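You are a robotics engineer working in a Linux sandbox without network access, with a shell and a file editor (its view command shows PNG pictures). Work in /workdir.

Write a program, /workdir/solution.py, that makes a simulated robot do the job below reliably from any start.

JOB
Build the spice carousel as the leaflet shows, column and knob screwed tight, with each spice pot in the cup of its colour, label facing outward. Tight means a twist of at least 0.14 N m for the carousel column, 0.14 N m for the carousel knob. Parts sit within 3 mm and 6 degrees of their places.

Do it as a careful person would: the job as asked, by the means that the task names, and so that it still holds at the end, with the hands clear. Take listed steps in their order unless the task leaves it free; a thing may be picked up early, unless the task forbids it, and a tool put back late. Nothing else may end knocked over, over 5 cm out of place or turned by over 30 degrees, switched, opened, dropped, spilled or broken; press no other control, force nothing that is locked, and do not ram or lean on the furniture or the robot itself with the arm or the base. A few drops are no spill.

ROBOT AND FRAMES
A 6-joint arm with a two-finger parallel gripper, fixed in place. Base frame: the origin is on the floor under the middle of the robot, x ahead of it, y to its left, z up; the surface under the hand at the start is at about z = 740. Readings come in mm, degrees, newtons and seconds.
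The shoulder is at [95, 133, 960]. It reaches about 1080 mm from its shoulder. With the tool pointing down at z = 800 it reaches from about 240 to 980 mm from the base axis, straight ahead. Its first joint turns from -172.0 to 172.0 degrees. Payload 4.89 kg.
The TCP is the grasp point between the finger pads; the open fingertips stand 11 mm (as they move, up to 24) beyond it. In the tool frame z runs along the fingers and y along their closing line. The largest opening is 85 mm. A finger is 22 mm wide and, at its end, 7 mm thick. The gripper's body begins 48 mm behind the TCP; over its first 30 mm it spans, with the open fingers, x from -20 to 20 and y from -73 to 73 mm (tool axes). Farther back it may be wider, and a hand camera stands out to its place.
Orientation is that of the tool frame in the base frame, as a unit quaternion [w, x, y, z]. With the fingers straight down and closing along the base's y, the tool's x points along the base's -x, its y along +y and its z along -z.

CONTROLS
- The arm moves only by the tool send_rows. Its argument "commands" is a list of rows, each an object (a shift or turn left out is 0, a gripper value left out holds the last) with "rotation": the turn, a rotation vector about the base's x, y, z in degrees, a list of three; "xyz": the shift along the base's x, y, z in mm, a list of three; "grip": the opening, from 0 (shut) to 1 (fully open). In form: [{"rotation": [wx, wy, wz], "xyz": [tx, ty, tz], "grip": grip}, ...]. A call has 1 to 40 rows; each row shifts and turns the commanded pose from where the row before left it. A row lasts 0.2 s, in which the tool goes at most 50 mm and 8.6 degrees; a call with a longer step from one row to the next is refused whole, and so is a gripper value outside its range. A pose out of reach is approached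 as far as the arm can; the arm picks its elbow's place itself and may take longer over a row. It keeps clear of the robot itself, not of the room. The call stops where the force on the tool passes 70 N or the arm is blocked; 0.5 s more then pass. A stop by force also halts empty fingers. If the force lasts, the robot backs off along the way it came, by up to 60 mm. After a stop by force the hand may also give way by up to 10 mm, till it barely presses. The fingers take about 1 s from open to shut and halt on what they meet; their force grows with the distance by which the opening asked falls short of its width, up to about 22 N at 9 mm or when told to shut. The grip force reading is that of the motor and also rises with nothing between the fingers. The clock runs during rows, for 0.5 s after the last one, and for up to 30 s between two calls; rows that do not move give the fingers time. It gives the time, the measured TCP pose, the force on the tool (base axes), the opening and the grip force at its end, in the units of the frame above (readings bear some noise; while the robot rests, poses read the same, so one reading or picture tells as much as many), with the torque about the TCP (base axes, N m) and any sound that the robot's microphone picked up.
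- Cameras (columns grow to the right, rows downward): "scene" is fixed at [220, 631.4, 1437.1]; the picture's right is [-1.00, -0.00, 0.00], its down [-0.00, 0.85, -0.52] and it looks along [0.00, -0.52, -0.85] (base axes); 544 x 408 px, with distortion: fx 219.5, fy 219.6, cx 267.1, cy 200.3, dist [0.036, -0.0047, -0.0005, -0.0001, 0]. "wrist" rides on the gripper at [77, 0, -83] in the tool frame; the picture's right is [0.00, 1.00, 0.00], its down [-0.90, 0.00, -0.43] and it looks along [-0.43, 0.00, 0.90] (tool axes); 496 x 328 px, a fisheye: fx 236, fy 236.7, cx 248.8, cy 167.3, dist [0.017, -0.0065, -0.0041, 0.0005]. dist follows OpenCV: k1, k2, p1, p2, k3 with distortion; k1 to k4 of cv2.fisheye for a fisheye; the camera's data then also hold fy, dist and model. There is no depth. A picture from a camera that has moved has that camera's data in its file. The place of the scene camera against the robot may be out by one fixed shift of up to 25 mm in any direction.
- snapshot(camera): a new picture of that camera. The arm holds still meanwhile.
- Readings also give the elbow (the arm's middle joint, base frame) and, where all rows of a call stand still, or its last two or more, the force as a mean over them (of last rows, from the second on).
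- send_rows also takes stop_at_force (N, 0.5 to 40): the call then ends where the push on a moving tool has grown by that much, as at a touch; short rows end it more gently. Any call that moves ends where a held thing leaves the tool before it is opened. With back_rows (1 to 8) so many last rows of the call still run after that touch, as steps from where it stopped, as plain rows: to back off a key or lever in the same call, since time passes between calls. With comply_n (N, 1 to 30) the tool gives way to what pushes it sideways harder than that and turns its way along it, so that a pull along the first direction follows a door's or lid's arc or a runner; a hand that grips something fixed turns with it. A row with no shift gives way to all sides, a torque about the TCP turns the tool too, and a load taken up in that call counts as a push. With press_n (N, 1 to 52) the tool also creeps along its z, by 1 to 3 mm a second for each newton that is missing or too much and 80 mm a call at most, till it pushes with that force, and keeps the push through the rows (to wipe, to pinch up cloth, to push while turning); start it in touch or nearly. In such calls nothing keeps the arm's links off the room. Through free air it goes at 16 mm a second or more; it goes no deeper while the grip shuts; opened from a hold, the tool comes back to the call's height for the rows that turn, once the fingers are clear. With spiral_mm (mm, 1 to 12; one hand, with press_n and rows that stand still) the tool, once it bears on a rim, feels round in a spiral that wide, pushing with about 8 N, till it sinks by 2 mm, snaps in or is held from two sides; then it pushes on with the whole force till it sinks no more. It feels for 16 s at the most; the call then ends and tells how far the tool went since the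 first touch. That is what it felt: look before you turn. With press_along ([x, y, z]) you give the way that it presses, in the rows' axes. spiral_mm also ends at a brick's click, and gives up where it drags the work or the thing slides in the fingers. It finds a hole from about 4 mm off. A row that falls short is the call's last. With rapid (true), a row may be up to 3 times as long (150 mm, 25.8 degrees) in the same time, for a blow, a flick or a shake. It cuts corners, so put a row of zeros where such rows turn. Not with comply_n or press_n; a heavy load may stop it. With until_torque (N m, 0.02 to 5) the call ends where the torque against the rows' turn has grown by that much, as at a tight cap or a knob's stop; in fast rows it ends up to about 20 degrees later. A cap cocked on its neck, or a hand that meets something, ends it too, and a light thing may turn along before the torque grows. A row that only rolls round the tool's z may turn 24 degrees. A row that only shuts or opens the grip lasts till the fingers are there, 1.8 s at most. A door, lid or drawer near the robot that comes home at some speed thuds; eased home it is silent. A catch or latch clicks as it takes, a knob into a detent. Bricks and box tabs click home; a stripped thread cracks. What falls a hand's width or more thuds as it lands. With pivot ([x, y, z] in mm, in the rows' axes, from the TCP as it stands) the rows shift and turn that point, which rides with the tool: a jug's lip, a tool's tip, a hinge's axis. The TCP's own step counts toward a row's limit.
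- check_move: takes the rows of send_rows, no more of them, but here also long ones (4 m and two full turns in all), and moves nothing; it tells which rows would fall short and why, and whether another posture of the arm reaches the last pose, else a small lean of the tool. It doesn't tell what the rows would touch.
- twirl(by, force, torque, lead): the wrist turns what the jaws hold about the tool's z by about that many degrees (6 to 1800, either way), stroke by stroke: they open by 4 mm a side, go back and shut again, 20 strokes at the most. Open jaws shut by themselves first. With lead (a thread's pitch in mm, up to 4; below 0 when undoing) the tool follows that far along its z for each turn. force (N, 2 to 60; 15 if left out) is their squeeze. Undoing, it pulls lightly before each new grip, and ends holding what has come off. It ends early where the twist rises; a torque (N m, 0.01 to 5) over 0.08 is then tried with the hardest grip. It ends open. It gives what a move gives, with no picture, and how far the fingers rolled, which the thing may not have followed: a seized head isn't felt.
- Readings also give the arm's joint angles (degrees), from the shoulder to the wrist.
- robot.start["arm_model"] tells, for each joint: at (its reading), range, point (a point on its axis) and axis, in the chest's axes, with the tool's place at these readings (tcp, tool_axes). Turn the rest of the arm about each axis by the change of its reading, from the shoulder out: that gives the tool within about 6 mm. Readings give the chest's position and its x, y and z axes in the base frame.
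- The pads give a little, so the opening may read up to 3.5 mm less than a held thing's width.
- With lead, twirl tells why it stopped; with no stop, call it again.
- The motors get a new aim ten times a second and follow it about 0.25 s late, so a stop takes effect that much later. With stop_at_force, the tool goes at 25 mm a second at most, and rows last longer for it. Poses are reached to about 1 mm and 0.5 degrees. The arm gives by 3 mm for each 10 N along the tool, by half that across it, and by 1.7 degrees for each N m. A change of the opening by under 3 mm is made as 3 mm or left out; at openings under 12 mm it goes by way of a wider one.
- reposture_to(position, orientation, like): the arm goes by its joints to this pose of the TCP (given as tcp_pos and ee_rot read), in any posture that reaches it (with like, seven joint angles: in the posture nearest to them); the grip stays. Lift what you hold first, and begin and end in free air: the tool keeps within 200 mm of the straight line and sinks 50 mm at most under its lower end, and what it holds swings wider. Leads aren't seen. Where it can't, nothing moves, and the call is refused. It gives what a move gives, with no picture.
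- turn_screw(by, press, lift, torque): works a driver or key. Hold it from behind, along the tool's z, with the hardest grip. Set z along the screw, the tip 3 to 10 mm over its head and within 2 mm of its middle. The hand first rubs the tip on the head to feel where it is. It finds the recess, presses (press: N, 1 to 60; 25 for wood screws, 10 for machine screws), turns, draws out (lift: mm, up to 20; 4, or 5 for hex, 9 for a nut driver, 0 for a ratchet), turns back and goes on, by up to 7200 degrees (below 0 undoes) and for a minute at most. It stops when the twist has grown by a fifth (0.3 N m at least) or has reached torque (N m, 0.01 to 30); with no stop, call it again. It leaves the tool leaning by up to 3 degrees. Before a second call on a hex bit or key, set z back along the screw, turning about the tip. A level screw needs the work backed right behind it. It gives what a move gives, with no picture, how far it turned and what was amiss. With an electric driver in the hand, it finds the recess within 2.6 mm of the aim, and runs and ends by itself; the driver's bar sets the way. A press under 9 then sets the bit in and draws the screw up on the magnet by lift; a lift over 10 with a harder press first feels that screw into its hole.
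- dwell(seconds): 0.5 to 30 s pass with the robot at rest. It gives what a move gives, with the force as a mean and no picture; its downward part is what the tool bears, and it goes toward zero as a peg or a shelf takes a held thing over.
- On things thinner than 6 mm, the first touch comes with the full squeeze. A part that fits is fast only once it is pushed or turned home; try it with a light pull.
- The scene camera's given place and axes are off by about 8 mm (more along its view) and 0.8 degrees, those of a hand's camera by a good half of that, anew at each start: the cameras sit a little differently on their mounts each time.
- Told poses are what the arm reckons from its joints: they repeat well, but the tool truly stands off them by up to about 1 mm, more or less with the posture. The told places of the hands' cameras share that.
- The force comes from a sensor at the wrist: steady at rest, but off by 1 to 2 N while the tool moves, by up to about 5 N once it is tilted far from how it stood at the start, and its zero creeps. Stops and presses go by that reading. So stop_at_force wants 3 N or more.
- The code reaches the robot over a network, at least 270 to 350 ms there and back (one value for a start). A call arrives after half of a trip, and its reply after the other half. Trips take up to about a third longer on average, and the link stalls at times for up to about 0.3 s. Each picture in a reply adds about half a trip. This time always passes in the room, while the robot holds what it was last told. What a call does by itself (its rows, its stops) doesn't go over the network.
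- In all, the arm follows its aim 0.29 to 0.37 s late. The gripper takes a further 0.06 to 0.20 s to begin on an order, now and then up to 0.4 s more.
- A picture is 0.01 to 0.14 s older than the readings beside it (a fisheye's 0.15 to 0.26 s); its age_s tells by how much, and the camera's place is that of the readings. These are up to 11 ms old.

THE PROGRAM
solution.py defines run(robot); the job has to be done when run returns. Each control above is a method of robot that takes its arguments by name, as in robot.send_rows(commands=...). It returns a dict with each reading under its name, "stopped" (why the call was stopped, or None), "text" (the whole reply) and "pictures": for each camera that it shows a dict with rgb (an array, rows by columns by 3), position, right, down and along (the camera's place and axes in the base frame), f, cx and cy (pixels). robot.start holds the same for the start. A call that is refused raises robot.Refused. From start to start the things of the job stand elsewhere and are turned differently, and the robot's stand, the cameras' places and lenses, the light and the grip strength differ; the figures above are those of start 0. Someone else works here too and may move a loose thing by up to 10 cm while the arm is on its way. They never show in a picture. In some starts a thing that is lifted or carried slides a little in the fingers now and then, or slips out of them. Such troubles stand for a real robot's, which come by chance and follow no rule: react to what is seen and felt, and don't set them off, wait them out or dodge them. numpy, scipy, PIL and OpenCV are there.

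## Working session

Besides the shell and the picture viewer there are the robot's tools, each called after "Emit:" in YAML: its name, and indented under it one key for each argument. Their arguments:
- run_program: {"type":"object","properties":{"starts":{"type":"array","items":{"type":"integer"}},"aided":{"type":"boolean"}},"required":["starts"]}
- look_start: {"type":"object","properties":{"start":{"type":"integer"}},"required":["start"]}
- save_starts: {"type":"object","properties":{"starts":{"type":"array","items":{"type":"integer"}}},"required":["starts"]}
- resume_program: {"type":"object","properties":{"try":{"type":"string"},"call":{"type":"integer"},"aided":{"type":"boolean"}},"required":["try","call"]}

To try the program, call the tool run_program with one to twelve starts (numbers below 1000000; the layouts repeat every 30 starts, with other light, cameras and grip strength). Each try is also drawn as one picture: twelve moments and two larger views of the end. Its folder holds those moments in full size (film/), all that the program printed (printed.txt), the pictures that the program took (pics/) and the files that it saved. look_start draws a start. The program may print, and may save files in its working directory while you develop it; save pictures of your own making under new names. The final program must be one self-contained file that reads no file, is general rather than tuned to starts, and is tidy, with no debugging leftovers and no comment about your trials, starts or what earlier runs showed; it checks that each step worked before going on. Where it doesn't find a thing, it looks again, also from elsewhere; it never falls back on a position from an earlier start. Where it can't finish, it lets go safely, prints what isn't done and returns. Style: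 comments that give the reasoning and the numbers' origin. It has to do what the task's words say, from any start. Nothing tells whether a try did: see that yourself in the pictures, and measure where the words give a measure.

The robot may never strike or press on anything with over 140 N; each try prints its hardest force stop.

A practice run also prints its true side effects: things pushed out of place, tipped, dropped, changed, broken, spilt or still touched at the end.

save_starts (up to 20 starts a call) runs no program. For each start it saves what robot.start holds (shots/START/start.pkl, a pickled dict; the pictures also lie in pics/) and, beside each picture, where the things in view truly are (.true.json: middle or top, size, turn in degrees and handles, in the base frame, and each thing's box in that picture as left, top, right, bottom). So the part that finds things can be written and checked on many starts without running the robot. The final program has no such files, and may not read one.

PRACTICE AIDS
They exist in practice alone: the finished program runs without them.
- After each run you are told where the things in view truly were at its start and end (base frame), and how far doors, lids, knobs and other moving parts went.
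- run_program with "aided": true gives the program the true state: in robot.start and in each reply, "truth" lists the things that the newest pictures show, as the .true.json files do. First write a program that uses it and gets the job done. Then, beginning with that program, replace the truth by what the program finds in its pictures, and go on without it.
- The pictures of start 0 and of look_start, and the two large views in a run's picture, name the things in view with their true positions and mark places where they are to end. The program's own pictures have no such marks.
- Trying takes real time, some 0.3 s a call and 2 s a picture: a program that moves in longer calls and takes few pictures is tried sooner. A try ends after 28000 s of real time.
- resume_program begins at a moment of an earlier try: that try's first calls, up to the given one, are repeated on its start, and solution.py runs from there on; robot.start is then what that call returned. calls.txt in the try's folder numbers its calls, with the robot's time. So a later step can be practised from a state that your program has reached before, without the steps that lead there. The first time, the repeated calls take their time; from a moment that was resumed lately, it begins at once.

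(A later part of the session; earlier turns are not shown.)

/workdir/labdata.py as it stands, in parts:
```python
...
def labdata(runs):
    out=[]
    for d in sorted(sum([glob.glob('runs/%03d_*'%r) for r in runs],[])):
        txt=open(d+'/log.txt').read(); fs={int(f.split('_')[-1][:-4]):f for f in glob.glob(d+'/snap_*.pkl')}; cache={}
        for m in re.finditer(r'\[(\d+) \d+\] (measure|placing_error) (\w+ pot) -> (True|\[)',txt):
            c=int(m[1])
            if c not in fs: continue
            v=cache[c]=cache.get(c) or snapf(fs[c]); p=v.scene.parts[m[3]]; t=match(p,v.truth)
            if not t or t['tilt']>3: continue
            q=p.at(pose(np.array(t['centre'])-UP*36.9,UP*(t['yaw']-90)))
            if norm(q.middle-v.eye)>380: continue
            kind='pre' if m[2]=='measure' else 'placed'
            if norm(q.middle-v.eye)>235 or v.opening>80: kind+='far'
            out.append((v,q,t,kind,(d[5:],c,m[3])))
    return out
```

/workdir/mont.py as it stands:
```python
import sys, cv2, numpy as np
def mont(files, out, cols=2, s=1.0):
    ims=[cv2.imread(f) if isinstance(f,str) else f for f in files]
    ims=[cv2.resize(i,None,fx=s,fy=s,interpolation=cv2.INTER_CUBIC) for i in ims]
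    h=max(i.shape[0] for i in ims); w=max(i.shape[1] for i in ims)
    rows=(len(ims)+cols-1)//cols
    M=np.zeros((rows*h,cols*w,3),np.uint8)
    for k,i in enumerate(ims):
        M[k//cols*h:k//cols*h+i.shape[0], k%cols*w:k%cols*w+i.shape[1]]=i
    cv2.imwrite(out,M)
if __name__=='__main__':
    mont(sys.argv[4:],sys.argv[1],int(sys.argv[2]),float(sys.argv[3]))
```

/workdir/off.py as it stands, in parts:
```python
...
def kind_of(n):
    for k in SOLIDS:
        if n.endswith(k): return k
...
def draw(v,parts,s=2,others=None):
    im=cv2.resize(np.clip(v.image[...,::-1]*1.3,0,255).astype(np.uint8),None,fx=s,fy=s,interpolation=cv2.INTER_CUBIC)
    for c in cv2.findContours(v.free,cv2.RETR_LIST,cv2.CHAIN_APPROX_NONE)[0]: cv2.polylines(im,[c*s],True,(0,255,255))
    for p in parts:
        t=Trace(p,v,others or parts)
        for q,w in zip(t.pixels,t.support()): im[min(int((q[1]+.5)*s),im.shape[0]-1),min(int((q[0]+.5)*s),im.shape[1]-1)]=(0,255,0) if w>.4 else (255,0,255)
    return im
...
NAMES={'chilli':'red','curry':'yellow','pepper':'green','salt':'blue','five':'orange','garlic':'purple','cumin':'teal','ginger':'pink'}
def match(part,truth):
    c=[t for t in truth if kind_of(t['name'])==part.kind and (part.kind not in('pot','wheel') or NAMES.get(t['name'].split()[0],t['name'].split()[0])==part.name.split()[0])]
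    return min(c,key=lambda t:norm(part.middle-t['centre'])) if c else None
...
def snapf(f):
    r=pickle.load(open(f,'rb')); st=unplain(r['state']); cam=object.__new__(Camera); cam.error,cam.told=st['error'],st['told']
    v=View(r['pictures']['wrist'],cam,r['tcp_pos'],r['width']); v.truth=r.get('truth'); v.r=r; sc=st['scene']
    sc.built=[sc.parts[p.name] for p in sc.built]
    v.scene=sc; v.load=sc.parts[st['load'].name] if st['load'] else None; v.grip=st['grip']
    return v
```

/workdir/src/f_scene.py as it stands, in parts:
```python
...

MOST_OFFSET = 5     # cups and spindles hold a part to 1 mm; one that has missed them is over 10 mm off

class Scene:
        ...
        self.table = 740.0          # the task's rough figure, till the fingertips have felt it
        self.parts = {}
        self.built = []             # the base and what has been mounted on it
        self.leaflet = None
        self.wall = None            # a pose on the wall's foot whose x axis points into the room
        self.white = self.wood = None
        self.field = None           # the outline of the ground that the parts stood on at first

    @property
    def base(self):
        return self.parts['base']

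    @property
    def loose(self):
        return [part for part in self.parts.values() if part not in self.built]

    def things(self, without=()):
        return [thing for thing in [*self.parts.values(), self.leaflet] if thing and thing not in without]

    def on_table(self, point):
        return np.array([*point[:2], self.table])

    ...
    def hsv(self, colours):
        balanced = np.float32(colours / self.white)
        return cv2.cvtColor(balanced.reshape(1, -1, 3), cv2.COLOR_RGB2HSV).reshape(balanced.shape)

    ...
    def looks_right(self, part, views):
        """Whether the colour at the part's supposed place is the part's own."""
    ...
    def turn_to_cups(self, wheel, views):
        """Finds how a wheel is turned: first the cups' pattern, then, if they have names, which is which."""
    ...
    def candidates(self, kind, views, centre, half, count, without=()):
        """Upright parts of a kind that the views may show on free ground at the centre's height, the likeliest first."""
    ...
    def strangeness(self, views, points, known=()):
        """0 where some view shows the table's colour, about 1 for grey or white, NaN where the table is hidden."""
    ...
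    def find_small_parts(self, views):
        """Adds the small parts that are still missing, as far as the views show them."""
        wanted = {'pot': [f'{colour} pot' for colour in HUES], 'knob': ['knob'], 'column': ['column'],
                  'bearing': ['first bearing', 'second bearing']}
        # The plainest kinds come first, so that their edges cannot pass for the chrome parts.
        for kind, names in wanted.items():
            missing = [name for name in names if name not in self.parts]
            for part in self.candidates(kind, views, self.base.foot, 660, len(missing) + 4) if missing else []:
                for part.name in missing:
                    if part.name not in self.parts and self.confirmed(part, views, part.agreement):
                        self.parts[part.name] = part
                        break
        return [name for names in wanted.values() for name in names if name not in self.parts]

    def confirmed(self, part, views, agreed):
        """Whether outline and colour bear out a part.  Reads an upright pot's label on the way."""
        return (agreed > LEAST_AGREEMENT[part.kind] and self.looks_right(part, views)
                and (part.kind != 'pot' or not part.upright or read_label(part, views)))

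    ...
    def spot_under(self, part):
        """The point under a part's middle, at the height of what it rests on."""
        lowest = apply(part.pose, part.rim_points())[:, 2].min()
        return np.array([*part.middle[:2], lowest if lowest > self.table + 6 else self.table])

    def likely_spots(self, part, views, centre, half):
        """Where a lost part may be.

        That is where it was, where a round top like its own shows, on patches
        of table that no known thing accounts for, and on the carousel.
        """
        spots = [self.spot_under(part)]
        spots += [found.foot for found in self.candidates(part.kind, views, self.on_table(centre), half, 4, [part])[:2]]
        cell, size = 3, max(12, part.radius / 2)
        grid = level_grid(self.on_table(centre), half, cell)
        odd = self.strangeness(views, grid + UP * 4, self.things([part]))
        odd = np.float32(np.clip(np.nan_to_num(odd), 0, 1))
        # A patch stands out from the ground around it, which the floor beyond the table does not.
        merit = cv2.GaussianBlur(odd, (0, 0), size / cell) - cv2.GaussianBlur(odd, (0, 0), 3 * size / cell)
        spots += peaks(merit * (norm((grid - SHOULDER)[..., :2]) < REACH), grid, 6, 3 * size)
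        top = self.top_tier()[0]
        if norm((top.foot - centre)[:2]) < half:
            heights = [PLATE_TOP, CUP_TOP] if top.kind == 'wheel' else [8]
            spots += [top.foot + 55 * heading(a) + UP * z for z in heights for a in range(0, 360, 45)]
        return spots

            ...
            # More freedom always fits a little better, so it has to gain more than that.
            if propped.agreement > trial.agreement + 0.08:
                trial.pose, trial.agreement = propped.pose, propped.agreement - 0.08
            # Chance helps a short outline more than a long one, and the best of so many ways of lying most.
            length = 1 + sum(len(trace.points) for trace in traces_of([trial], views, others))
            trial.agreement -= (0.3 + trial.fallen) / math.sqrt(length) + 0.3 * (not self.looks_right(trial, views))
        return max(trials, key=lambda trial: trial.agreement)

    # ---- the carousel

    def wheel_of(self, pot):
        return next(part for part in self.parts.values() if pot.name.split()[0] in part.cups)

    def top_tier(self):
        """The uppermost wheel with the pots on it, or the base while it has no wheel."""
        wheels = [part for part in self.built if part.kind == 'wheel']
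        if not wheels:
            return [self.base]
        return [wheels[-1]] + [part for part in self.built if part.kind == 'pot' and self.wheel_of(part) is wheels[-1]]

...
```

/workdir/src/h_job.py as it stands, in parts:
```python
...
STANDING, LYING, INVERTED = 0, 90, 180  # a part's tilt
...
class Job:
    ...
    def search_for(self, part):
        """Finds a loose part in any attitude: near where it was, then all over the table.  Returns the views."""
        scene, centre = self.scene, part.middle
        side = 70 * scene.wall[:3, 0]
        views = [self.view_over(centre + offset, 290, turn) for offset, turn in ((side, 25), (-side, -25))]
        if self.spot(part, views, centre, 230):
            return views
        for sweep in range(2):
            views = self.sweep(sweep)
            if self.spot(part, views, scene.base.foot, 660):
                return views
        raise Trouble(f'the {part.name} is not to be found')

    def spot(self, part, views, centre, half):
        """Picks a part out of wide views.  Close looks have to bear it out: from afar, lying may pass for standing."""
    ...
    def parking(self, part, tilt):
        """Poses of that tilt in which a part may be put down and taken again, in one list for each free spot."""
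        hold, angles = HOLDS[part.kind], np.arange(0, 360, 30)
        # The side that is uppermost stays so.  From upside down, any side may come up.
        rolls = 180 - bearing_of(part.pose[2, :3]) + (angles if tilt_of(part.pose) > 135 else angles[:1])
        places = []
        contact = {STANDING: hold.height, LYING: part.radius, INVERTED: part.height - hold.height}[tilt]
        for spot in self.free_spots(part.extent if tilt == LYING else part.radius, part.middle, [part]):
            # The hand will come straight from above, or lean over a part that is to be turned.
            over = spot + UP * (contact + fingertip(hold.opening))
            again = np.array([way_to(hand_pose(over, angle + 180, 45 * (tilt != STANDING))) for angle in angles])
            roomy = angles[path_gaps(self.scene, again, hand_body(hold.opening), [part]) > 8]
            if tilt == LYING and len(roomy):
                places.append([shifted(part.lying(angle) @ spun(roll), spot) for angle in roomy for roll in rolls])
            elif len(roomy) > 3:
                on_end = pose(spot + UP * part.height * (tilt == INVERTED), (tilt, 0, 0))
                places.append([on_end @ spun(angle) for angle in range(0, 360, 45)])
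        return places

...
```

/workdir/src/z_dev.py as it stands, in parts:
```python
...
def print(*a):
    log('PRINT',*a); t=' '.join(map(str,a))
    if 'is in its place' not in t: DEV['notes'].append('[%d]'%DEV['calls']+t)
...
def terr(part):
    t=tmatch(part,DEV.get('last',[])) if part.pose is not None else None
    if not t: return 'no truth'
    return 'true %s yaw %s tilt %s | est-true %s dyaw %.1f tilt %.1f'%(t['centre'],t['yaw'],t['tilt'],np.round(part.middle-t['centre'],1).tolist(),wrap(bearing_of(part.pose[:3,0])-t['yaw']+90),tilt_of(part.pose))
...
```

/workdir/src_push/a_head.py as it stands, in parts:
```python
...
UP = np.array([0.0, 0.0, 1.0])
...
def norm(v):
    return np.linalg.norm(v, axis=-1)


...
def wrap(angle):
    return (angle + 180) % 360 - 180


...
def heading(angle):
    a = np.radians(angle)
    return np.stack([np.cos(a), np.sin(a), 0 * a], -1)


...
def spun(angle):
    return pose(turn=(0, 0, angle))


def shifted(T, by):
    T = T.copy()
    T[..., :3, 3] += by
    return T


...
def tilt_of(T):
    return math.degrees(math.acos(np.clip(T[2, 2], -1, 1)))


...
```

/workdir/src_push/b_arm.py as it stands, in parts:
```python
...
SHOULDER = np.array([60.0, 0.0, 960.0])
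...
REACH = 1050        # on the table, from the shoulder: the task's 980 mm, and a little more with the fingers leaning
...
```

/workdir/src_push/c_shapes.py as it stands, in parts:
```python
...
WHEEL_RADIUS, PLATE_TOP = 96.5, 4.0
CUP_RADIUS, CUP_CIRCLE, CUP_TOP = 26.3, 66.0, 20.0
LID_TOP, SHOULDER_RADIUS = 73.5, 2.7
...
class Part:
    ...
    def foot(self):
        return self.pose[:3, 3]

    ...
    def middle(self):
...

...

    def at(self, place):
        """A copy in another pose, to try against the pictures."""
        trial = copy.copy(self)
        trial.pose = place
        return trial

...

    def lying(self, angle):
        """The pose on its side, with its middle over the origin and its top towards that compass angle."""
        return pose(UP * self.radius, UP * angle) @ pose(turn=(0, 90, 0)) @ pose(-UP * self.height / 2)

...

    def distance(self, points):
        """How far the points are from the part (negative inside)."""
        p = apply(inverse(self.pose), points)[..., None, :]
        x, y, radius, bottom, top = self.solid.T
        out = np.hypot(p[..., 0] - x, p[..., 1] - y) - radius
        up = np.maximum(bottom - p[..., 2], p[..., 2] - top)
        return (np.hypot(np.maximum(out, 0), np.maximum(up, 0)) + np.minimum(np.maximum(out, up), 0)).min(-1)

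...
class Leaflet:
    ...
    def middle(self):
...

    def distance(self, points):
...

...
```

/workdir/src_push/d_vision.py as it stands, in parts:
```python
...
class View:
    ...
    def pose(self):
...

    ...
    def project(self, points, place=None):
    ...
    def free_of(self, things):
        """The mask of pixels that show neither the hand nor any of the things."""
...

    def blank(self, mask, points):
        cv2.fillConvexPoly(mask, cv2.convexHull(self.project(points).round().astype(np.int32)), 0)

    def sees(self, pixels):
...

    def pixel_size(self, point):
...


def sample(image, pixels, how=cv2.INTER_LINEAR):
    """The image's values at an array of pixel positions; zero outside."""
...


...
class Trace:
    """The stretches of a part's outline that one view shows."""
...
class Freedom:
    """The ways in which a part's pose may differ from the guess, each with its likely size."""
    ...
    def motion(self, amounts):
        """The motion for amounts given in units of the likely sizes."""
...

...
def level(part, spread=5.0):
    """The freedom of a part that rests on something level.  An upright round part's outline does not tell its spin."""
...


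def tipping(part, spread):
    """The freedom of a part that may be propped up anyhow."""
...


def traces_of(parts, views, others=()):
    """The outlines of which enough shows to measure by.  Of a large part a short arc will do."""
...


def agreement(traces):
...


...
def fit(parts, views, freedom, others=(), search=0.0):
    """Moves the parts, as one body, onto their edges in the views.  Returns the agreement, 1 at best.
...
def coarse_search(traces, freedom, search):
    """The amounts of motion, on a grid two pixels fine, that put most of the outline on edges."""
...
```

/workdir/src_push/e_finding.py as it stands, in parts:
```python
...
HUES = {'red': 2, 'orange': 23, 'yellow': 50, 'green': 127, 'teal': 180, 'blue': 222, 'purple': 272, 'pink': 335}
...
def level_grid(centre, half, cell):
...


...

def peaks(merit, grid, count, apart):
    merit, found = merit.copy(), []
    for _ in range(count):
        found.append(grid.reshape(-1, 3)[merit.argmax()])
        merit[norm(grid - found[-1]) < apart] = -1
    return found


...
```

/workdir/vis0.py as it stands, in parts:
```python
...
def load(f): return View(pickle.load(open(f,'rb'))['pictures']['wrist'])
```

```bash
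cd /workdir; cat > bench_make.py <<'E'
from off import *
import re
cases=[]
for d in sorted(glob.glob('runs/02[2346-9]_start*')+glob.glob('runs/03*_start*')):
    try: L=open(d+'/log.txt').read().split('\n')
    except FileNotFoundError: continue
    snaps=[]; fresh=False; i=0; last=None
    while i<len(L):
        l=L[i]
        if ' PRINT At the' in l and 'not to be found' not in l: fresh=True; last=l; n=0
        m=re.match(r'\[(\d+) \d+\]   snap (\d+)',l)
        if m: snaps.append('%s/snap_%03d_%s.pkl'%(d,int(m[2]),m[1]))
        m=re.match(r'\[(\d+) \d+\]   settle (\w+ ?\w*) at',l)
        if m and fresh:
            fresh=False; name=m[2]; wide=snaps[-2:]; k=i
            while k<len(L) and '  settle' in L[k]: k+=1
            close=[]
            while k<len(L) and '  settle' not in L[k] and ' spot ' not in L[k]:
                mm=re.match(r'\[(\d+) \d+\]   snap (\d+)',L[k])
                if mm: close.append('%s/snap_%03d_%s.pkl'%(d,int(mm[2]),mm[1]))
                k+=1
            cases.append(dict(name=name,wide=wide,close=close[:3],why=last[last.index(':')+2:][:50]))
        i+=1
out=[]; seen=set()
for c in cases:
    V=[snapf(f) for f in c['wide']]; sc=V[-1].scene; p=sc.parts[c['name']]
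    T=[t for v in V for t in v.truth if kind_of(t['name'])==p.kind and (p.kind not in('pot','wheel') or NAMES.get(t['name'].split()[0],t['name'].split()[0])==p.name.split()[0])]
    if p.kind=='bearing':
        o=sc.parts['second bearing' if p.name[0]=='f' else 'first bearing']; T=[t for t in T if norm(o.middle-t['centre'])>12]
    if not T: print('no truth',c); continue
    key=(c['wide'][0].split('/')[1],p.name,tuple(T[0]['centre']))
    if key in seen: continue
    seen.add(key); c['truth']=T[0]; out.append(c)
    print(len(out)-1,c['wide'][0][5:-4],p.name,'z%.0f'%(T[0]['centre'][2]-740),'tilt',T[0]['tilt'],'d%.0f'%norm((p.middle-T[0]['centre'])[:2]),len(c['close']),c['why'][:30])
pickle.dump(out,open('bench.pkl','wb'))
E
python3 bench_make.py
```

```text
0 022_start60/snap_047_154 blue pot z22 tilt 90 d56 3 the arm stopped on its way (st
1 022_start60/snap_084_279 teal pot z22 tilt 90 d108 3 the arm stopped on its way (st
2 022_start65/snap_044_137 yellow pot z22 tilt 90 d22 3 the yellow pot is not where it
3 022_start66/snap_062_204 orange pot z22 tilt 90 d29 3 the arm stopped on its way (st
4 022_start66/snap_069_224 orange pot z22 tilt 90 d33 3 the arm stopped on its way (st
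5 022_start66/snap_076_244 orange pot z22 tilt 90 d35 3 the arm stopped on its way (st
6 023_start67/snap_057_185 knob z18 tilt 0 d77 3 the jaws read 0 mm, which is n
7 023_start69/snap_063_212 orange pot z22 tilt 90 d58 3 the arm stopped on its way (st
8 023_start71/snap_019_50 first bearing z4 tilt 0 d2 3 the arm stopped on its way (st
9 023_start73/snap_019_49 first bearing z4 tilt 0 d35 3 the arm stopped on its way (st
10 023_start73/snap_073_241 teal pot z22 tilt 90 d103 3 the arm stopped on its way (st
11 023_start76/snap_035_105 green pot z37 tilt 0 d87 3 the green pot is not where it 
12 024_start77/snap_057_187 knob z18 tilt 0 d65 3 the jaws read 0 mm, which is n
13 024_start77/snap_065_210 knob z18 tilt 0 d28 3 the arm stopped on its way (sa
14 024_start78/snap_019_52 first bearing z4 tilt 0 d2 3 the arm stopped on its way (st
15 024_start78/snap_048_130 column z13 tilt 90 d87 3 the arm stopped on its way (sa
16 024_start78/snap_069_201 red pot z22 tilt 90 d51 3 the arm stopped on its way (sa
17 024_start78/snap_081_236 red pot z22 tilt 90 d1 3 the red pot is not where it wa
18 024_start78/snap_098_297 green pot z37 tilt 0 d59 3 the arm stopped on its way (st
19 024_start79/snap_020_52 first bearing z4 tilt 0 d117 3 the arm stopped on its way (sa
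20 024_start79/snap_034_93 black wheel z38 tilt 0 d1 3 the arm stopped on its way (sa
21 024_start80/snap_028_80 column z13 tilt 90 d101 3 the arm stopped on its way (sa
22 024_start80/snap_049_154 red pot z22 tilt 90 d53 3 the arm stopped on its way (st
23 024_start80/snap_061_192 red pot z22 tilt 90 d28 3 the arm stopped on its way (sa
24 024_start80/snap_074_232 red pot z22 tilt 90 d70 3 the arm stopped on its way (sa
25 024_start80/snap_109_357 blue pot z22 tilt 90 d71 3 the blue pot did not get down 
26 024_start80/snap_119_389 blue pot z37 tilt 0 d2 3 the blue pot does not rest whe
27 024_start80/snap_136_442 white wheel z15 tilt 0 d1 3 the arm stopped on its way (st
28 024_start80/snap_143_462 white wheel z15 tilt 0 d1 3 the arm stopped on its way (st
29 024_start81/snap_036_111 green pot z22 tilt 90 d161 3 the arm stopped on its way (st
30 024_start81/snap_048_149 green pot z37 tilt 0 d69 3 the arm stopped on its way (sa
31 024_start81/snap_056_171 green pot z22 tilt 90 d65 3 the arm stopped on its way (st
32 024_start81/snap_068_205 green pot z22 tilt 90 d1 3 the green pot is not where it 
33 024_start81/snap_098_306 second bearing z4 tilt 0 d3 3 the arm stopped on its way (sa
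34 024_start81/snap_131_420 purple pot z22 tilt 90 d180 3 the arm stopped on its way (sa
35 024_start82/snap_020_51 first bearing z18 tilt 5 d5 3 the arm stopped on its way (sa
36 024_start82/snap_044_132 green pot z22 tilt 90 d208 3 the arm stopped on its way (sa
37 024_start82/snap_069_210 second bearing z4 tilt 0 d724 3 the second bearing cannot be r
38 024_start83/snap_019_50 first bearing z4 tilt 180 d25 3 the arm stopped on its way (st
39 024_start83/snap_044_140 green pot z37 tilt 0 d52 3 the jaws read 0 mm, which is n
40 024_start83/snap_055_178 yellow pot z22 tilt 90 d116 3 the arm stopped on its way (sa
41 024_start83/snap_077_250 blue pot z22 tilt 90 d177 3 the arm stopped on its way (sa
42 024_start83/snap_089_284 blue pot z37 tilt 0 d0 3 the blue pot has been turned.
43 024_start84/snap_020_52 first bearing z4 tilt 180 d44 3 the arm stopped on its way (sa
44 024_start84/snap_046_138 green pot z22 tilt 90 d87 3 the arm stopped on its way (sa
45 024_start84/snap_053_160 green pot z22 tilt 90 d79 3 the arm stopped on its way (sa
46 026_start100/snap_059_194 knob z18 tilt 0 d68 3 the jaws read 0 mm, which is n
47 026_start100/snap_067_218 knob z18 tilt 0 d14 3 the arm stopped on its way (sa
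48 026_start101/snap_023_65 black wheel z15 tilt 0 d2 3 the arm stopped on its way (sa
49 026_start101/snap_035_102 column z61 tilt 0 d1 3 the arm stopped on its way (sa
50 026_start101/snap_059_183 blue pot z36 tilt 61 d88 3 the arm stopped on its way (sa
51 026_start94/snap_020_55 first bearing z78 tilt 0 d4 3 the arm stopped on its way (sa
52 026_start94/snap_179_417 red pot z37 tilt 0 d765 0 the red pot is not where it wa
53 026_start95/snap_020_54 first bearing z4 tilt 180 d23 3 the arm stopped on its way (sa
54 026_start95/snap_048_154 yellow pot z64 tilt 112 d35 3 the arm stopped on its way (sa
55 026_start96/snap_031_94 red pot z22 tilt 90 d292 0 the arm stopped on its way (sa
56 026_start96/snap_062_183 red pot z22 tilt 90 d34 3 the arm stopped on its way (sa
57 026_start96/snap_086_265 blue pot z22 tilt 90 d49 3 the arm stopped on its way (st
58 026_start96/snap_125_402 teal pot z22 tilt 90 d63 3 the arm stopped on its way (st
59 026_start97/snap_019_52 first bearing z4 tilt 0 d1 3 the arm stopped on its way (sa
60 026_start97/snap_044_130 red pot z22 tilt 90 d370 3 the arm stopped on its way (sa
61 026_start97/snap_119_343 second bearing z17 tilt 90 d57 3 the arm stopped on its way (st
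62 026_start98/snap_084_193 first bearing z4 tilt 0 d18 3 the arm stopped on its way (sa
63 026_start98/snap_092_218 first bearing z4 tilt 0 d17 3 the arm stopped on its way (sa
64 026_start98/snap_104_256 black wheel z15 tilt 0 d1 3 the arm stopped on its way (sa
65 026_start99/snap_040_99 black wheel z20 tilt 3 d13 3 the arm stopped on its way (sa
66 026_start99/snap_086_265 orange pot z22 tilt 90 d244 3 the arm stopped on its way (sa
67 026_start99/snap_098_303 orange pot z22 tilt 90 d37 3 the arm stopped on its way (sa
68 026_start99/snap_115_360 teal pot z22 tilt 90 d127 3 the arm stopped on its way (st
69 026_start99/snap_122_382 teal pot z22 tilt 90 d33 3 the arm stopped on its way (st
```

```bash
cd /workdir; cat > t.py <<'E'
from off import *
C=pickle.load(open('bench.pkl','rb'))
def rank(merit,grid,apart,t):
    P=peaks(merit,grid,12,apart); d=[norm((q-t)[:2]) for q in P]
    k=[i for i,x in enumerate(d) if x<25]
    return '%d(%2.0f)'%(k[0],d[k[0]]) if k else '  -  '
for i,c in enumerate(C):
    if i in (37,52): continue
    V=[snapf(f) for f in c['wide']]; sc=V[-1].scene; p=sc.parts[c['name']]; t=np.array(c['truth']['centre']); 
    if p.kind=='wheel': continue
    centre=p.middle; half=230 if norm((centre-t)[:2])<200 else 400; others=sc.things([p])
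    cell,size=3,max(12,p.radius/2); grid=level_grid(sc.on_table(centre),half,cell)
    odd=sc.strangeness(V,grid+UP*4,others); odd=np.float32(np.clip(np.nan_to_num(odd),0,1))
    m1=cv2.GaussianBlur(odd,(0,0),size/cell)-cv2.GaussianBlur(odd,(0,0),3*size/cell)
    res=[rank(m1,grid,3*size,t)]
    for iso in (0,1):
      for h,mode in ((12,'min'),(12,'mean')):
        A=[]
        for v in V:
            free=v.free_of(others); px=v.project(grid+UP*h); seen=sample(free,px,cv2.INTER_NEAREST)>0
            e=sample(v.edges*free[...,None],px); e=e*norm(e)[...,None]
            # finer: blur in the picture
            E=v.edges*free[...,None]; E=E*norm(E)[...,None]; b=size/v.pixel_size(sc.on_table(centre))
            busy=cv2.GaussianBlur(norm(E),(0,0),b)-iso*norm(cv2.GaussianBlur(E,(0,0),b))
            A.append(np.where(seen,sample(busy,px),np.nan))
        import warnings; warnings.simplefilter('ignore')
        m=np.nan_to_num(np.nanmin(A,0) if mode=='min' else np.nanmean(A,0))*(norm((grid-SHOULDER)[...,:2])<REACH)
        res.append(rank(m,grid,3*size,t))
    print(i,p.name.ljust(14),'z%3.0f t%3d'%(t[2]-740,c['truth']['tilt']),*res,flush=True)
E
python3 t.py
```

```text
0 blue pot       z 22 t 90 0(22) 0(10) 0( 7) 0( 1) 0( 1)
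1 teal pot       z 22 t 90 0(13) 0(13) 0(14) 0(19) 0(13)
2 yellow pot     z 22 t 90 1(18) 0( 4) 0( 4) 0(21) 0(18)
3 orange pot     z 22 t 90 0(12) 1(10) 1(13) 0(25) 0(25)
4 orange pot     z 22 t 90 0(14) 1( 8) 1(14) 1(12) 1(12)
5 orange pot     z 22 t 90 0(14) 4(11) 4( 8) 1(13) 1(13)
6 knob           z 18 t  0 0( 7) 0( 7) 0( 6) 0( 9) 0(11)
7 orange pot     z 22 t 90 1(10) 7(21) 7(20) 0(22) 0(21)
8 first bearing  z  4 t  0 0( 2) 0( 3) 0( 4) 0( 1) 0( 1)
9 first bearing  z  4 t  0 0( 2) 6( 2) 7( 5) 0( 2) 0( 1)
10 teal pot       z 22 t 90 0( 8) 0(11) 0(14) 0(21) 0(21)
11 green pot      z 37 t  0 0( 4) 0(23) 0(22) 0(19) 0(19)
12 knob           z 18 t  0 0( 4) 3( 5) 3( 5) 0( 3) 0( 2)
13 knob           z 18 t  0 0( 1) 1( 3) 1( 3) 0( 1) 0( 2)
14 first bearing  z  4 t  0 0( 2) 9( 2) 10( 4) 0( 4) 0( 2)
15 column         z 13 t 90 0( 5) 0( 6) 0( 6) 2(10) 2(13)
16 red pot        z 22 t 90 1(14) 0( 7) 0( 7) 0(23) 0(24)
17 red pot        z 22 t 90 0(16) 0( 7) 0( 7) 1(16) 1(16)
18 green pot      z 37 t  0 0(20) 0(23) 0(12) 0(19) 0(25)
19 first bearing  z  4 t  0 0( 2) 0( 8) 0( 5) 0( 5) 0( 4)
21 column         z 13 t 90 0(14) 1( 8) 1(11) 1(11) 1(14)
22 red pot        z 22 t 90 0(14) 0(14) 0(14) 1(22) 0(25)
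23 red pot        z 22 t 90 0(15) 0(11) 0( 7) 4( 9) 4(15)
24 red pot        z 22 t 90 0(17) 0(10) 0(10) 1(15) 1(18)
25 blue pot       z 22 t 90 0( 4) 0(21) 0(21) 0(17) 0(17)
26 blue pot       z 37 t  0 0(10) 0(12) 0( 9) 0( 8) 0( 1)
29 green pot      z 22 t 90 0(19) 0(13) 0(13) 0(17) 0(17)
30 green pot      z 37 t  0 0(10) 1(11) 1(12) 2(11) 2(11)
31 green pot      z 22 t 90 0( 1) 0(20) 0(16) 0(23)   -  
32 green pot      z 22 t 90 0( 6) 0( 3) 0( 6) 0(16) 0(14)
33 second bearing z  4 t  0 0( 1) 6( 3) 6( 4) 0( 4) 0( 5)
34 purple pot     z 22 t 90   -     -     -   0(20) 0(20)
35 first bearing  z 18 t  5   -     -     -     -     -  
36 green pot      z 22 t 90 0(19) 0( 7) 0( 7) 0( 8) 0( 8)
38 first bearing  z  4 t180 2( 1) 9( 1) 8( 4) 0( 1) 0( 1)
39 green pot      z 37 t  0 0( 6) 0(21) 0(17) 0(13) 0( 9)
40 yellow pot     z 22 t 90 2(24) 0(13) 0(13) 0(21) 0(18)
41 blue pot       z 22 t 90 0(18) 0( 6) 0(12) 1(19) 1(16)
42 blue pot       z 37 t  0 0( 7) 2(15) 2(13) 4( 9) 5( 9)
43 first bearing  z  4 t180 0( 6) 0( 8) 0(11) 0( 9) 0( 9)
44 green pot      z 22 t 90 0( 6) 0( 3) 0( 4) 0(23) 9(23)
45 green pot      z 22 t 90 0(18) 0(24) 0(23) 0(25) 0(22)
46 knob           z 18 t  0 2( 1) 2( 4) 2( 7) 0( 9) 0( 7)
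47 knob           z 18 t  0 0( 2) 0( 9) 0( 9) 0( 9) 0( 9)
49 column         z 61 t  0 0(11) 0(13) 0(11) 0(10) 0( 7)
50 blue pot       z 36 t 61 0(21) 0(22) 0(23) 1( 8) 1( 4)
51 first bearing  z 78 t  0   -     -     -     -     -  
53 first bearing  z  4 t180 0( 2) 0( 4) 0( 4) 0( 4) 0( 2)
54 yellow pot     z 64 t112   -     -     -     -     -  
55 red pot        z 22 t 90 0(13) 0(13) 0(13) 0(19) 0(19)
56 red pot        z 22 t 90 0(21) 0(10) 0(10) 7(22) 0(24)
57 blue pot       z 22 t 90 1(12) 0(18) 0(18) 0(12) 0(13)
58 teal pot       z 22 t 90 0( 5) 0(15) 0(12) 0(20) 0(20)
59 first bearing  z  4 t  0 2( 1) 7( 5) 7( 2) 0( 5) 0( 2)
60 red pot        z 22 t 90 3(21) 0(23) 0(23) 0(13) 0(13)
61 second bearing z 17 t 90   -   2( 2) 2( 2) 0( 3) 0( 2)
62 first bearing  z  4 t  0 2( 2) 1( 5) 1( 7) 0( 3) 0( 3)
63 first bearing  z  4 t  0 0( 1) 0( 2) 0( 2) 0( 2) 0( 2)
66 orange pot     z 22 t 90 0(12) 0(23) 1(15) 1(12) 1(15)
67 orange pot     z 22 t 90 0(19) 0(17) 0(17) 1(15) 0(17)
68 teal pot       z 22 t 90 0( 8) 1(17) 0(24) 0(19) 0(23)
69 teal pot       z 22 t 90 0( 5) 0(17) 0(17) 0(11) 0( 8)
```

```bash
cd /workdir; python3 - <<'E'
def rep(a,b):
    global s
    assert s.count(a)==1,(s.count(a),a); s=s.replace(a,b)
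p='src/c_shapes.py'; s=open(p).read()
a=s.index("    def lying(self, angle):"); b=s.index("    def distance(self, points):")
s=s[:a]+'''    def resting(self, tilt, angle):
        """The pose on the ground with its middle over the origin and its top tilted towards that compass angle."""
        lift = self.height / 2 * abs(math.cos(math.radians(tilt))) + self.radius * math.sin(math.radians(tilt))
        return pose(UP * lift, UP * angle) @ pose(turn=(0, tilt, 0)) @ pose(-UP * self.height / 2)

    def attitudes(self):
        """The poses, flat or propped up on something, in which it can come to rest."""
        tilts = {'wheel': (0, 10, 20),              # it falls flat
                 'bearing': (0, 18, 36, 90),        # both faces are alike
                 'column': (0, 72, 90, 108),        # it cannot stand on its stud
                 'knob': (0, 72, 90, 108, 180), 'pot': range(0, 181, 18)}[self.kind]
        counts = [1 if tilt % 180 == 0 else max(8, round(18 * math.sin(math.radians(tilt)))) for tilt in tilts]
        return [self.resting(tilt, 360 * k / count) for tilt, count in zip(tilts, counts) for k in range(count)]

'''+s[b:]
open(p,'w').write(s)

p='src/d_vision.py'; s=open(p).read()
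rep('''    def blank(self, mask, points):''','''    def apart_from(self, things):
        """A copy without the edges that these things account for."""
        known, view = np.zeros_like(self.free), copy.copy(self)
        for thing in things:
            for pixel in Trace(thing, self, things).pixels.round().astype(int):
                cv2.circle(known, pixel.tolist(), 2, 1, -1)
        view.edges = self.edges * (known == 0)[..., None]
        return view

    def blank(self, mask, points):''')
open(p,'w').write(s)

p='src/e_finding.py'; s=open(p).read()
rep('''def peaks(merit''','''def least_shown(views, maps, points, blur):
    """Blurs a map of each view by so many mm, and gives at each point the least that any view has there."""
    least = np.nan
    for view, values in zip(views, maps):
        pixels, width = view.project(points), blur / view.pixel_size(view.tool[:3, 3] - UP * 250)
        least = np.fmin(least, np.where(view.sees(pixels), sample(values(view, width), pixels), np.nan))
    return np.nan_to_num(least)


def peaks(merit''') if 0 else None
open(p,'w').write(s)

p='src/f_scene.py'; s=open(p).read()
a=s.index("    def likely_spots("); b=s.index("    # ---- the carousel")
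s=s[:a]+'''    def sign_of(self, part, view):
        """Per pixel, how much the picture around it speaks for a lost part being there."""
        blur = 12 / view.pixel_size(self.on_table(view.eye))
        if part.kind == 'pot':
            hue, saturation, _ = np.moveaxis(self.hsv(cv2.GaussianBlur(view.image, (0, 0), 1)), -1, 0)
            nearest = abs(wrap(hue[..., None] - np.array(list(HUES.values())))).argmin(-1)
            own = (nearest == list(HUES).index(part.name.split()[0])) & (saturation > 0.45)
            return cv2.GaussianBlur(np.float32(own), (0, 0), blur)
        # A small thing has edges that run every way and so cancel out; the table's straight edge has not.
        edges = view.edges * norm(view.edges)[..., None] * view.free_of(self.things([part]))[..., None]
        return cv2.GaussianBlur(norm(edges), (0, 0), blur) - norm(cv2.GaussianBlur(edges, (0, 0), blur))

    def likely_spots(self, part, views, centre, half):
        """Where a lost part may rest: where it was, where the views have signs of it, or on top of another part."""
        grid = level_grid(self.on_table(centre), half, 4)
        heights = np.arange(22, self.top_tier()[0].foot[2] - self.table + 70, 15) if part.kind == 'pot' else [12]
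        points, least = np.array([grid + UP * height for height in heights]), np.nan
        for view in views:
            pixels = view.project(points)
            least = np.fmin(least, np.where(view.sees(pixels), sample(self.sign_of(part, view), pixels), np.nan))
        merit = np.nan_to_num(least).max(0) * (norm((grid - SHOULDER)[..., :2]) < REACH)
        spots = peaks(merit, grid, 3 if part.kind == 'pot' else 6, 40)
        tops = [(other, other.foot + UP * height) for other in self.loose + self.top_tier()[:1]
                for height in TOPS.get(other.kind, []) if other is not part and norm((other.foot - centre)[:2]) < half]
        if part.kind == 'pot':
            spots += [np.array([*spot[:2], top[2]]) for spot in spots for other, top in tops
                      if other.kind != 'pot' and norm((spot - top)[:2]) < other.radius + 10]
        else:
            spots += [found.foot for found in self.candidates(part.kind, views, self.on_table(centre), half, 4, [part])[:2]]
            spots += [top + offset for other, top in tops if part.kind != 'wheel'
                      for offset in ([0] if other.kind == 'pot' else 55 * heading(np.arange(0, 360, 45)))]
        return [self.spot_under(part)] + spots

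    def settle(self, part, views, spot):
        """The part in the attitude and place, within 25 mm of a spot, that the views bear out best."""
        others = self.things([part])
        views = sorted(views, key=lambda view: norm(view.eye - spot) + 999 * (not view.sees(view.project(spot))))[:3]
        trials = [part.at(shifted(attitude, spot)) for attitude in part.attitudes()]
        for trial in trials:
            trial.fallen = not trial.upright
            if part.kind == 'wheel':
                self.turn_to_cups(trial, views)
            traces = traces_of([trial], views, others)
            turns = [UP * 4] * (5 < tilt_of(trial.pose) < 175)
            freedom = Freedom([(10, 0, 0), (0, 10, 0)], turns, trial.middle)
            if traces:
                trial.pose = freedom.motion(coarse_search(traces, freedom, 2.5)) @ trial.pose
            trial.agreement = agreement(traces_of([trial], views, others))
        # Most things end flat, so the best of the flat attitudes always get their chance.
        trials.sort(key=lambda trial: -trial.agreement)
        trials = [trial for trial in trials if trial.flat][:4] + [trial for trial in trials if not trial.flat][:4]
        for trial in trials:
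            propped = trial.at(trial.pose)
            trial.agreement = fit([trial], views, level(trial, 3), others, search=2) if trial.flat else -1
            # More freedom always fits a little better, so it has to gain more than that.
            propped.agreement = fit([propped], views, tipping(trial, 3), others, search=2) - 0.08
            if propped.agreement > trial.agreement:
                trial.pose, trial.agreement = propped.pose, propped.agreement
            # Chance helps a short outline more than a long one, and the best of so many ways of lying most.
            length = 1 + sum(len(trace.points) for trace in traces_of([trial], views, others))
            trial.agreement -= (0.3 + trial.fallen) / math.sqrt(length) + 0.3 * (not self.looks_right(trial, views))
        return max(trials, key=lambda trial: trial.agreement)

'''+s[b:]
rep('''MOST_OFFSET = 5 ''','''TOPS = {'base': [8], 'wheel': [PLATE_TOP, CUP_TOP], 'pot': [LID_TOP]}     # where a dropped part may stay
MOST_OFFSET = 5 ''')
open(p,'w').write(s)

p='src/c_shapes.py'; s=open(p).read()
rep('''    def at(self, place):''','''    @property
    def flat(self):
        """Whether it stands or lies on level ground, not propped up."""
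        return abs((tilt_of(self.pose) + 45) % 90 - 45) < 5

    def at(self, place):''')
open(p,'w').write(s)

p='src/h_job.py'; s=open(p).read()
rep("shifted(part.lying(angle) @ spun(roll), spot)","shifted(part.resting(tilt, angle) @ spun(roll), spot)")
rep('''                on_end = pose(spot + UP * part.height * (tilt == INVERTED), (tilt, 0, 0))
                places.append([on_end @ spun(angle) for angle in range(0, 360, 45)])''','''                places.append([shifted(part.resting(tilt, angle), spot) for angle in range(0, 360, 45)])''')
open(p,'w').write(s)
E
cat > bench.py <<'E'
from off import *
C=pickle.load(open('bench.pkl','rb'))
ids=[int(x) for x in sys.argv[1:]] if len(sys.argv)>1 and '/' not in sys.argv[1] else list(range(len(C)))[int(sys.argv[1][0])::2]
def desc(g,t): return 'e%3.0f dz%3.0f t%3.0f a%.2f'%(norm((g.middle-t['centre'])[:2]),g.middle[2]-t['centre'][2],tilt_of(g.pose),g.agreement)
for i in ids:
    c=C[i]
    if i in (37,52): continue
    V=[snapf(f) for f in c['wide']]; sc=V[-1].scene; p=sc.parts[c['name']]; t=c['truth']; t0=time.time()
    centre=p.middle; half=230 if norm((centre-t['centre'])[:2])<200 else 400; others=sc.things([p])
    V=[v.apart_from(others) for v in V]
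    G=sorted([sc.settle(p,V,s) for s in sc.likely_spots(p,V,centre,half)],key=lambda g:-g.agreement)
    good=[g for g in G if norm(g.middle-t['centre'])<20]; bad=[g for g in G if norm(g.middle-t['centre'])>=20]
    out='%2d %s z%3.0f t%3d | %s | false %.2f'%(i,p.name.ljust(14),t['centre'][2]-740,t['tilt'],desc(good[0],t) if good else 'MISSED',bad[0].agreement if bad else 0)
    if c['close'] and good:
        K=[snapf(f) for f in c['close']]
        if norm((K[1].tool[:3,3]-t['centre'])[:2])<75:
            K=[v.apart_from(others) for v in K]; f=sc.settle(p,K,sc.spot_under(good[0])); out+=' | '+desc(f,t)+' '+str(sc.confirmed(f,K,f.agreement))
    print(out,'n%d %.0fs'%(len(G),time.time()-t0),'!!' if not good or (bad and bad[0].agreement>good[0].agreement) else '',flush=True)
E
(python3 bench.py 0/2 > b0.txt 2>&1 &) ; timeout 570 python3 bench.py 1/2 > b1.txt 2>&1; cat b0.txt b1.txt | sort -n
```

```text
 0 blue pot       z 22 t 90 | e  2 dz  0 t 90 a0.66 | false 0.12 | e  1 dz  0 t 90 a0.73 True n4 19s 
 1 teal pot       z 22 t 90 | e  1 dz  0 t 90 a0.65 | false 0.23 | e  1 dz  0 t 90 a0.62 True n6 22s 
 2 yellow pot     z 22 t 90 | e  1 dz  0 t 90 a0.61 | false 0.22 | e  1 dz  0 t 90 a0.65 True n4 18s 
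 3 orange pot     z 22 t 90 | e  1 dz  0 t 90 a0.70 | false 0.09 | e  1 dz  0 t 90 a0.65 True n6 15s 
 4 orange pot     z 22 t 90 | e  1 dz  0 t 90 a0.71 | false 0.27 | e  1 dz  0 t 90 a0.65 True n4 16s 
 5 orange pot     z 22 t 90 | e  1 dz  0 t 90 a0.70 | false 0.28 | e  1 dz  0 t 90 a0.65 True n4 15s 
 6 knob           z 18 t  0 | e  2 dz -0 t180 a0.69 | false 0.40 | e  1 dz -0 t  0 a0.70 True n26 37s 
 7 orange pot     z 22 t 90 | e  1 dz -0 t 90 a0.60 | false 0.38 | e  1 dz -0 t 90 a0.69 True n4 20s 
 8 first bearing  z  4 t  0 | e  0 dz  1 t  0 a0.65 | false 0.36 | e  1 dz  1 t  0 a0.69 True n35 14s 
 9 first bearing  z  4 t  0 | e  0 dz  1 t  0 a0.65 | false 0.41 | e  1 dz  1 t  0 a0.71 True n13 11s 
10 teal pot       z 22 t 90 | e  1 dz  0 t 90 a0.53 | false 0.15 | e  0 dz  0 t 90 a0.59 True n6 17s 
11 green pot      z 37 t  0 | e  1 dz -0 t  0 a0.63 | false 0.12 | e  1 dz -0 t  0 a0.76 True n8 33s 
12 knob           z 18 t  0 | e  1 dz -0 t  0 a0.80 | false 0.38 | e  1 dz -0 t  0 a0.64 True n25 24s 
13 knob           z 18 t  0 | e  1 dz -0 t  0 a0.82 | false 0.49 | e  1 dz -0 t  0 a0.66 True n25 36s 
14 first bearing  z  4 t  0 | e  1 dz  0 t  0 a0.75 | false 0.49 n11 5s 
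15 column         z 13 t 90 | e  1 dz -0 t 90 a0.39 | false 0.20 | e  1 dz -0 t 90 a0.37 True n27 44s 
16 red pot        z 22 t 90 | e  0 dz -0 t 90 a0.48 | false 0.29 | e  1 dz -0 t 90 a0.47 True n6 23s 
17 red pot        z 22 t 90 | e  1 dz -0 t 90 a0.45 | false 0.07 | e  0 dz -0 t 90 a0.61 True n6 26s 
18 green pot      z 37 t  0 | e  1 dz -0 t  0 a0.62 | false 0.05 | e  1 dz -0 t  0 a0.74 True n6 15s 
19 first bearing  z  4 t  0 | e  0 dz -1 t  0 a0.88 | false 0.34 | e  1 dz -1 t  0 a0.53 True n18 17s 
20 black wheel    z 38 t  0 | e  1 dz -1 t  0 a0.68 | false 0.31 | e  1 dz -2 t  0 a0.72 True n9 103s 
21 column         z 13 t 90 | e  3 dz -0 t 90 a0.37 | false 0.18 | e  0 dz -0 t 90 a0.45 True n26 57s 
22 red pot        z 22 t 90 | e  1 dz -0 t 90 a0.48 | false 0.38 | e  1 dz -0 t 90 a0.54 True n4 14s 
23 red pot        z 22 t 90 | e  1 dz -0 t 90 a0.39 | false 0.00 | e  1 dz -0 t 90 a0.56 True n4 14s 
24 red pot        z 22 t 90 | e  1 dz -0 t 90 a0.41 | false 0.20 | e  1 dz -0 t 90 a0.51 True n4 15s 
25 blue pot       z 22 t 90 | e  1 dz -0 t 90 a0.64 | false 0.18 | e  1 dz -0 t 90 a0.65 True n6 20s 
26 blue pot       z 37 t  0 | e  1 dz -1 t  0 a0.68 | false 0.13 | e  1 dz -1 t  0 a0.68 True n8 30s 
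27 white wheel    z 15 t  0 | e  0 dz -0 t  0 a0.85 | false 0.30 | e  0 dz -0 t  0 a0.85 True n9 143s 
28 white wheel    z 15 t  0 | e  0 dz -0 t  0 a0.86 | false 0.28 | e  0 dz -0 t  0 a0.86 True n9 156s 
29 green pot      z 22 t 90 | e  1 dz -0 t 90 a0.58 | false 0.29 | e  1 dz -0 t 90 a0.62 True n4 31s 
30 green pot      z 37 t  0 | e  0 dz -0 t  0 a0.57 | false -0.01 | e  1 dz -0 t  0 a0.72 True n4 18s 
31 green pot      z 22 t 90 | e  0 dz -0 t 90 a0.56 | false 0.28 | e  0 dz -0 t 90 a0.56 True n4 28s 
32 green pot      z 22 t 90 | e  1 dz -0 t 90 a0.51 | false -0.02 | e  1 dz -0 t 90 a0.65 True n4 15s 
33 second bearing z  4 t  0 | e  1 dz  0 t  0 a0.71 | false 0.45 | e  0 dz  0 t  0 a0.81 True n27 16s 
34 purple pot     z 22 t 90 | MISSED | false 0.69 n4 11s !!
```

```bash
cd /workdir; pkill -f bench.py; (timeout 570 python3 bench.py 50 54 61 51 35 36 38 40 42 44 46 56 58 60 62 66 68 > b0.txt 2>&1 &) ; timeout 570 python3 bench.py 39 41 43 45 47 49 53 55 57 59 63 67 69 65 > b1.txt 2>&1; sleep 30; cat b0.txt b1.txt | sort -n; python3 - <<'E'
import pickle
C=pickle.load(open('bench.pkl','rb')); c=C[34]
for f in c['wide']+c['close']:
    print([(t['centre'],t['tilt']) for t in pickle.load(open(f,'rb'))['truth'] if 'garlic' in t['name']])
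E
```

```text
35 first bearing  z 18 t  5 | e  2 dz -4 t  0 a0.82 | false 0.50 | e  1 dz  1 t  4 a0.68 True n34 16s 
36 green pot      z 22 t 90 | e  1 dz  1 t 90 a0.40 | false 0.10 | e  1 dz  1 t 90 a0.50 True n8 24s 
38 first bearing  z  4 t180 | e  0 dz  1 t  0 a0.70 | false 0.56 | e  1 dz  1 t  0 a0.74 True n12 7s 
39 green pot      z 37 t  0 | e  1 dz -0 t  0 a0.64 | false 0.11 | e  1 dz -0 t  0 a0.64 True n8 36s 
40 yellow pot     z 22 t 90 | e  0 dz  0 t 90 a0.57 | false 0.27 | e  1 dz  0 t 90 a0.59 True n4 14s 
41 blue pot       z 22 t 90 | e  1 dz  0 t 90 a0.62 | false 0.32 | e  0 dz  0 t 90 a0.69 True n4 18s 
42 blue pot       z 37 t  0 | e  1 dz -0 t  0 a0.68 | false 0.23 | e  0 dz -0 t  0 a0.63 True n8 20s 
43 first bearing  z  4 t180 | e  2 dz  0 t  0 a0.61 | false 0.33 n35 38s 
44 green pot      z 22 t 90 | e  0 dz -0 t 90 a0.52 | false -0.24 | e  0 dz -0 t 90 a0.66 True n4 15s 
45 green pot      z 22 t 90 | e  0 dz -0 t 90 a0.57 | false 0.22 | e  1 dz -0 t 90 a0.69 True n4 16s 
46 knob           z 18 t  0 | e  0 dz -0 t  0 a0.81 | false 0.18 | e  1 dz -0 t  0 a0.75 True n9 10s 
47 knob           z 18 t  0 | e  0 dz -0 t  0 a0.77 | false 0.23 | e  0 dz -0 t  0 a0.71 True n26 34s 
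49 column         z 61 t  0 | e  0 dz -0 t  0 a0.40 | false 0.18 | e  0 dz -0 t  0 a0.54 True n26 31s 
50 blue pot       z 36 t 61 | e  1 dz  0 t 61 a0.66 | false 0.41 n8 18s 
51 first bearing  z 78 t  0 | e  1 dz -1 t  0 a0.60 | false 0.46 n27 10s 
53 first bearing  z  4 t180 | e  1 dz  1 t  0 a0.74 | false 0.51 | e  0 dz  1 t  0 a0.73 True n35 18s 
54 yellow pot     z 64 t112 | e 13 dz  2 t 26 a0.40 | false 0.39 | e  0 dz  1 t114 a0.35 False n10 33s 
55 red pot        z 22 t 90 | e  0 dz -0 t 90 a0.41 | false -0.24 n4 5s 
56 red pot        z 22 t 90 | e  1 dz -0 t 90 a0.42 | false 0.00 | e  1 dz -0 t 90 a0.60 True n4 16s 
57 blue pot       z 22 t 90 | e  1 dz -0 t 90 a0.69 | false 0.37 | e  1 dz -0 t 90 a0.66 True n4 17s 
58 teal pot       z 22 t 90 | e  1 dz -0 t 90 a0.62 | false 0.37 | e  1 dz -0 t 90 a0.68 True n4 13s 
59 first bearing  z  4 t  0 | e  1 dz  0 t  0 a0.52 | false 0.26 | e  1 dz  0 t  0 a0.67 True n13 8s 
60 red pot        z 22 t 90 | e  1 dz -0 t 90 a0.40 | false 0.19 n4 7s 
61 second bearing z 17 t 90 | e  2 dz  1 t 90 a0.14 | false 0.44 n27 14s !!
62 first bearing  z  4 t  0 | e  1 dz  1 t  0 a0.61 | false 0.72 | e  0 dz  1 t  0 a0.71 True n10 7s !!
63 first bearing  z  4 t  0 | e  0 dz  1 t  0 a0.68 | false 0.43 | e  0 dz  1 t  0 a0.65 True n34 15s 
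65 black wheel    z 20 t  3 | e  0 dz -6 t  0 a0.76 | false 0.17 | e  0 dz -1 t  3 a0.72 True n9 77s 
66 orange pot     z 22 t 90 | e  1 dz -1 t 90 a0.67 | false 0.36 | e  1 dz -1 t 90 a0.66 True n4 14s 
67 orange pot     z 22 t 90 | e  1 dz -1 t 90 a0.62 | false -0.60 | e  1 dz -1 t 90 a0.66 True n4 12s 
68 teal pot       z 22 t 90 | e  0 dz -1 t 90 a0.56 | false 0.20 | e  0 dz -1 t 90 a0.58 True n4 13s 
69 teal pot       z 22 t 90 | e  1 dz -1 t 90 a0.57 | false -0.31 | e  1 dz -1 t 90 a0.53 True n4 13s 
[([136.0, 565.0, 762.0], 90)]
[([136.0, 565.0, 762.0], 90)]
[([136.0, 565.0, 762.0], 90)]
[([136.0, 565.0, 762.0], 90)]
[([136.0, 565.0, 762.0], 90)]
```

```bash
cd /workdir; cat > t.py <<'E'
from off import *
C=pickle.load(open('bench.pkl','rb')); ims=[]
def crop(v,parts,others,c,w=70):
    im=draw(v,parts,4,others); q=np.int32(v.project(c))*4; im=cv2.copyMakeBorder(im,400,400,400,400,0); return im[q[1]+400-w*3:q[1]+400+w*3,q[0]+400-w*3:q[0]+400+w*3]
for i in (34,54,61,62):
    c=C[i]; V=[snapf(f) for f in c['wide']]; sc=V[-1].scene; p=sc.parts[c['name']]; t=c['truth']; others=sc.things([p]); V=[v.apart_from(others) for v in V]
    S=sc.likely_spots(p,V,p.middle,230); G=sorted([sc.settle(p,V,s) for s in S],key=lambda g:-g.agreement)
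    print(i,t['centre'],[(np.round(g.middle).tolist(),round(tilt_of(g.pose)),round(g.agreement,2)) for g in G[:3]])
    g=G[0] if i!=61 else min(G,key=lambda g:norm(g.middle-t['centre']))
    if i==54: V=[snapf(f).apart_from(others) for f in c['close']]; g=sc.settle(p,V,sc.spot_under(g))
    for v in V[:3]: ims.append(crop(v,[g],others,g.middle))
    if len(V)==2: ims.append(crop(V[0],[],others,np.array(t['centre'])))
mont(ims,'o.png',3)
E
python3 t.py
```

```text
34 [136.0, 565.0, 762.0] [([159.0, 587.0, 777.0], 0, 0.69), ([158.0, 587.0, 777.0], 0, 0.69), ([188.0, 602.0, 779.0], 53, 0.02)]
54 [368.0, 371.0, 804.0] [([377.0, 361.0, 806.0], 26, 0.4), ([384.0, 365.0, 784.0], 20, 0.39), ([346.0, 409.0, 762.0], 90, 0.38)]
61 [598.0, 47.0, 757.0] [([379.0, 46.0, 757.0], 103, 0.44), ([372.0, 53.0, 758.0], 103, 0.43), ([344.0, 81.0, 757.0], 103, 0.4)]
62 [483.0, 700.0, 744.0] [([705.0, 841.0, 754.0], 50, 0.72), ([700.0, 846.0, 754.0], 50, 0.71), ([483.0, 700.0, 745.0], 0, 0.61)]
```

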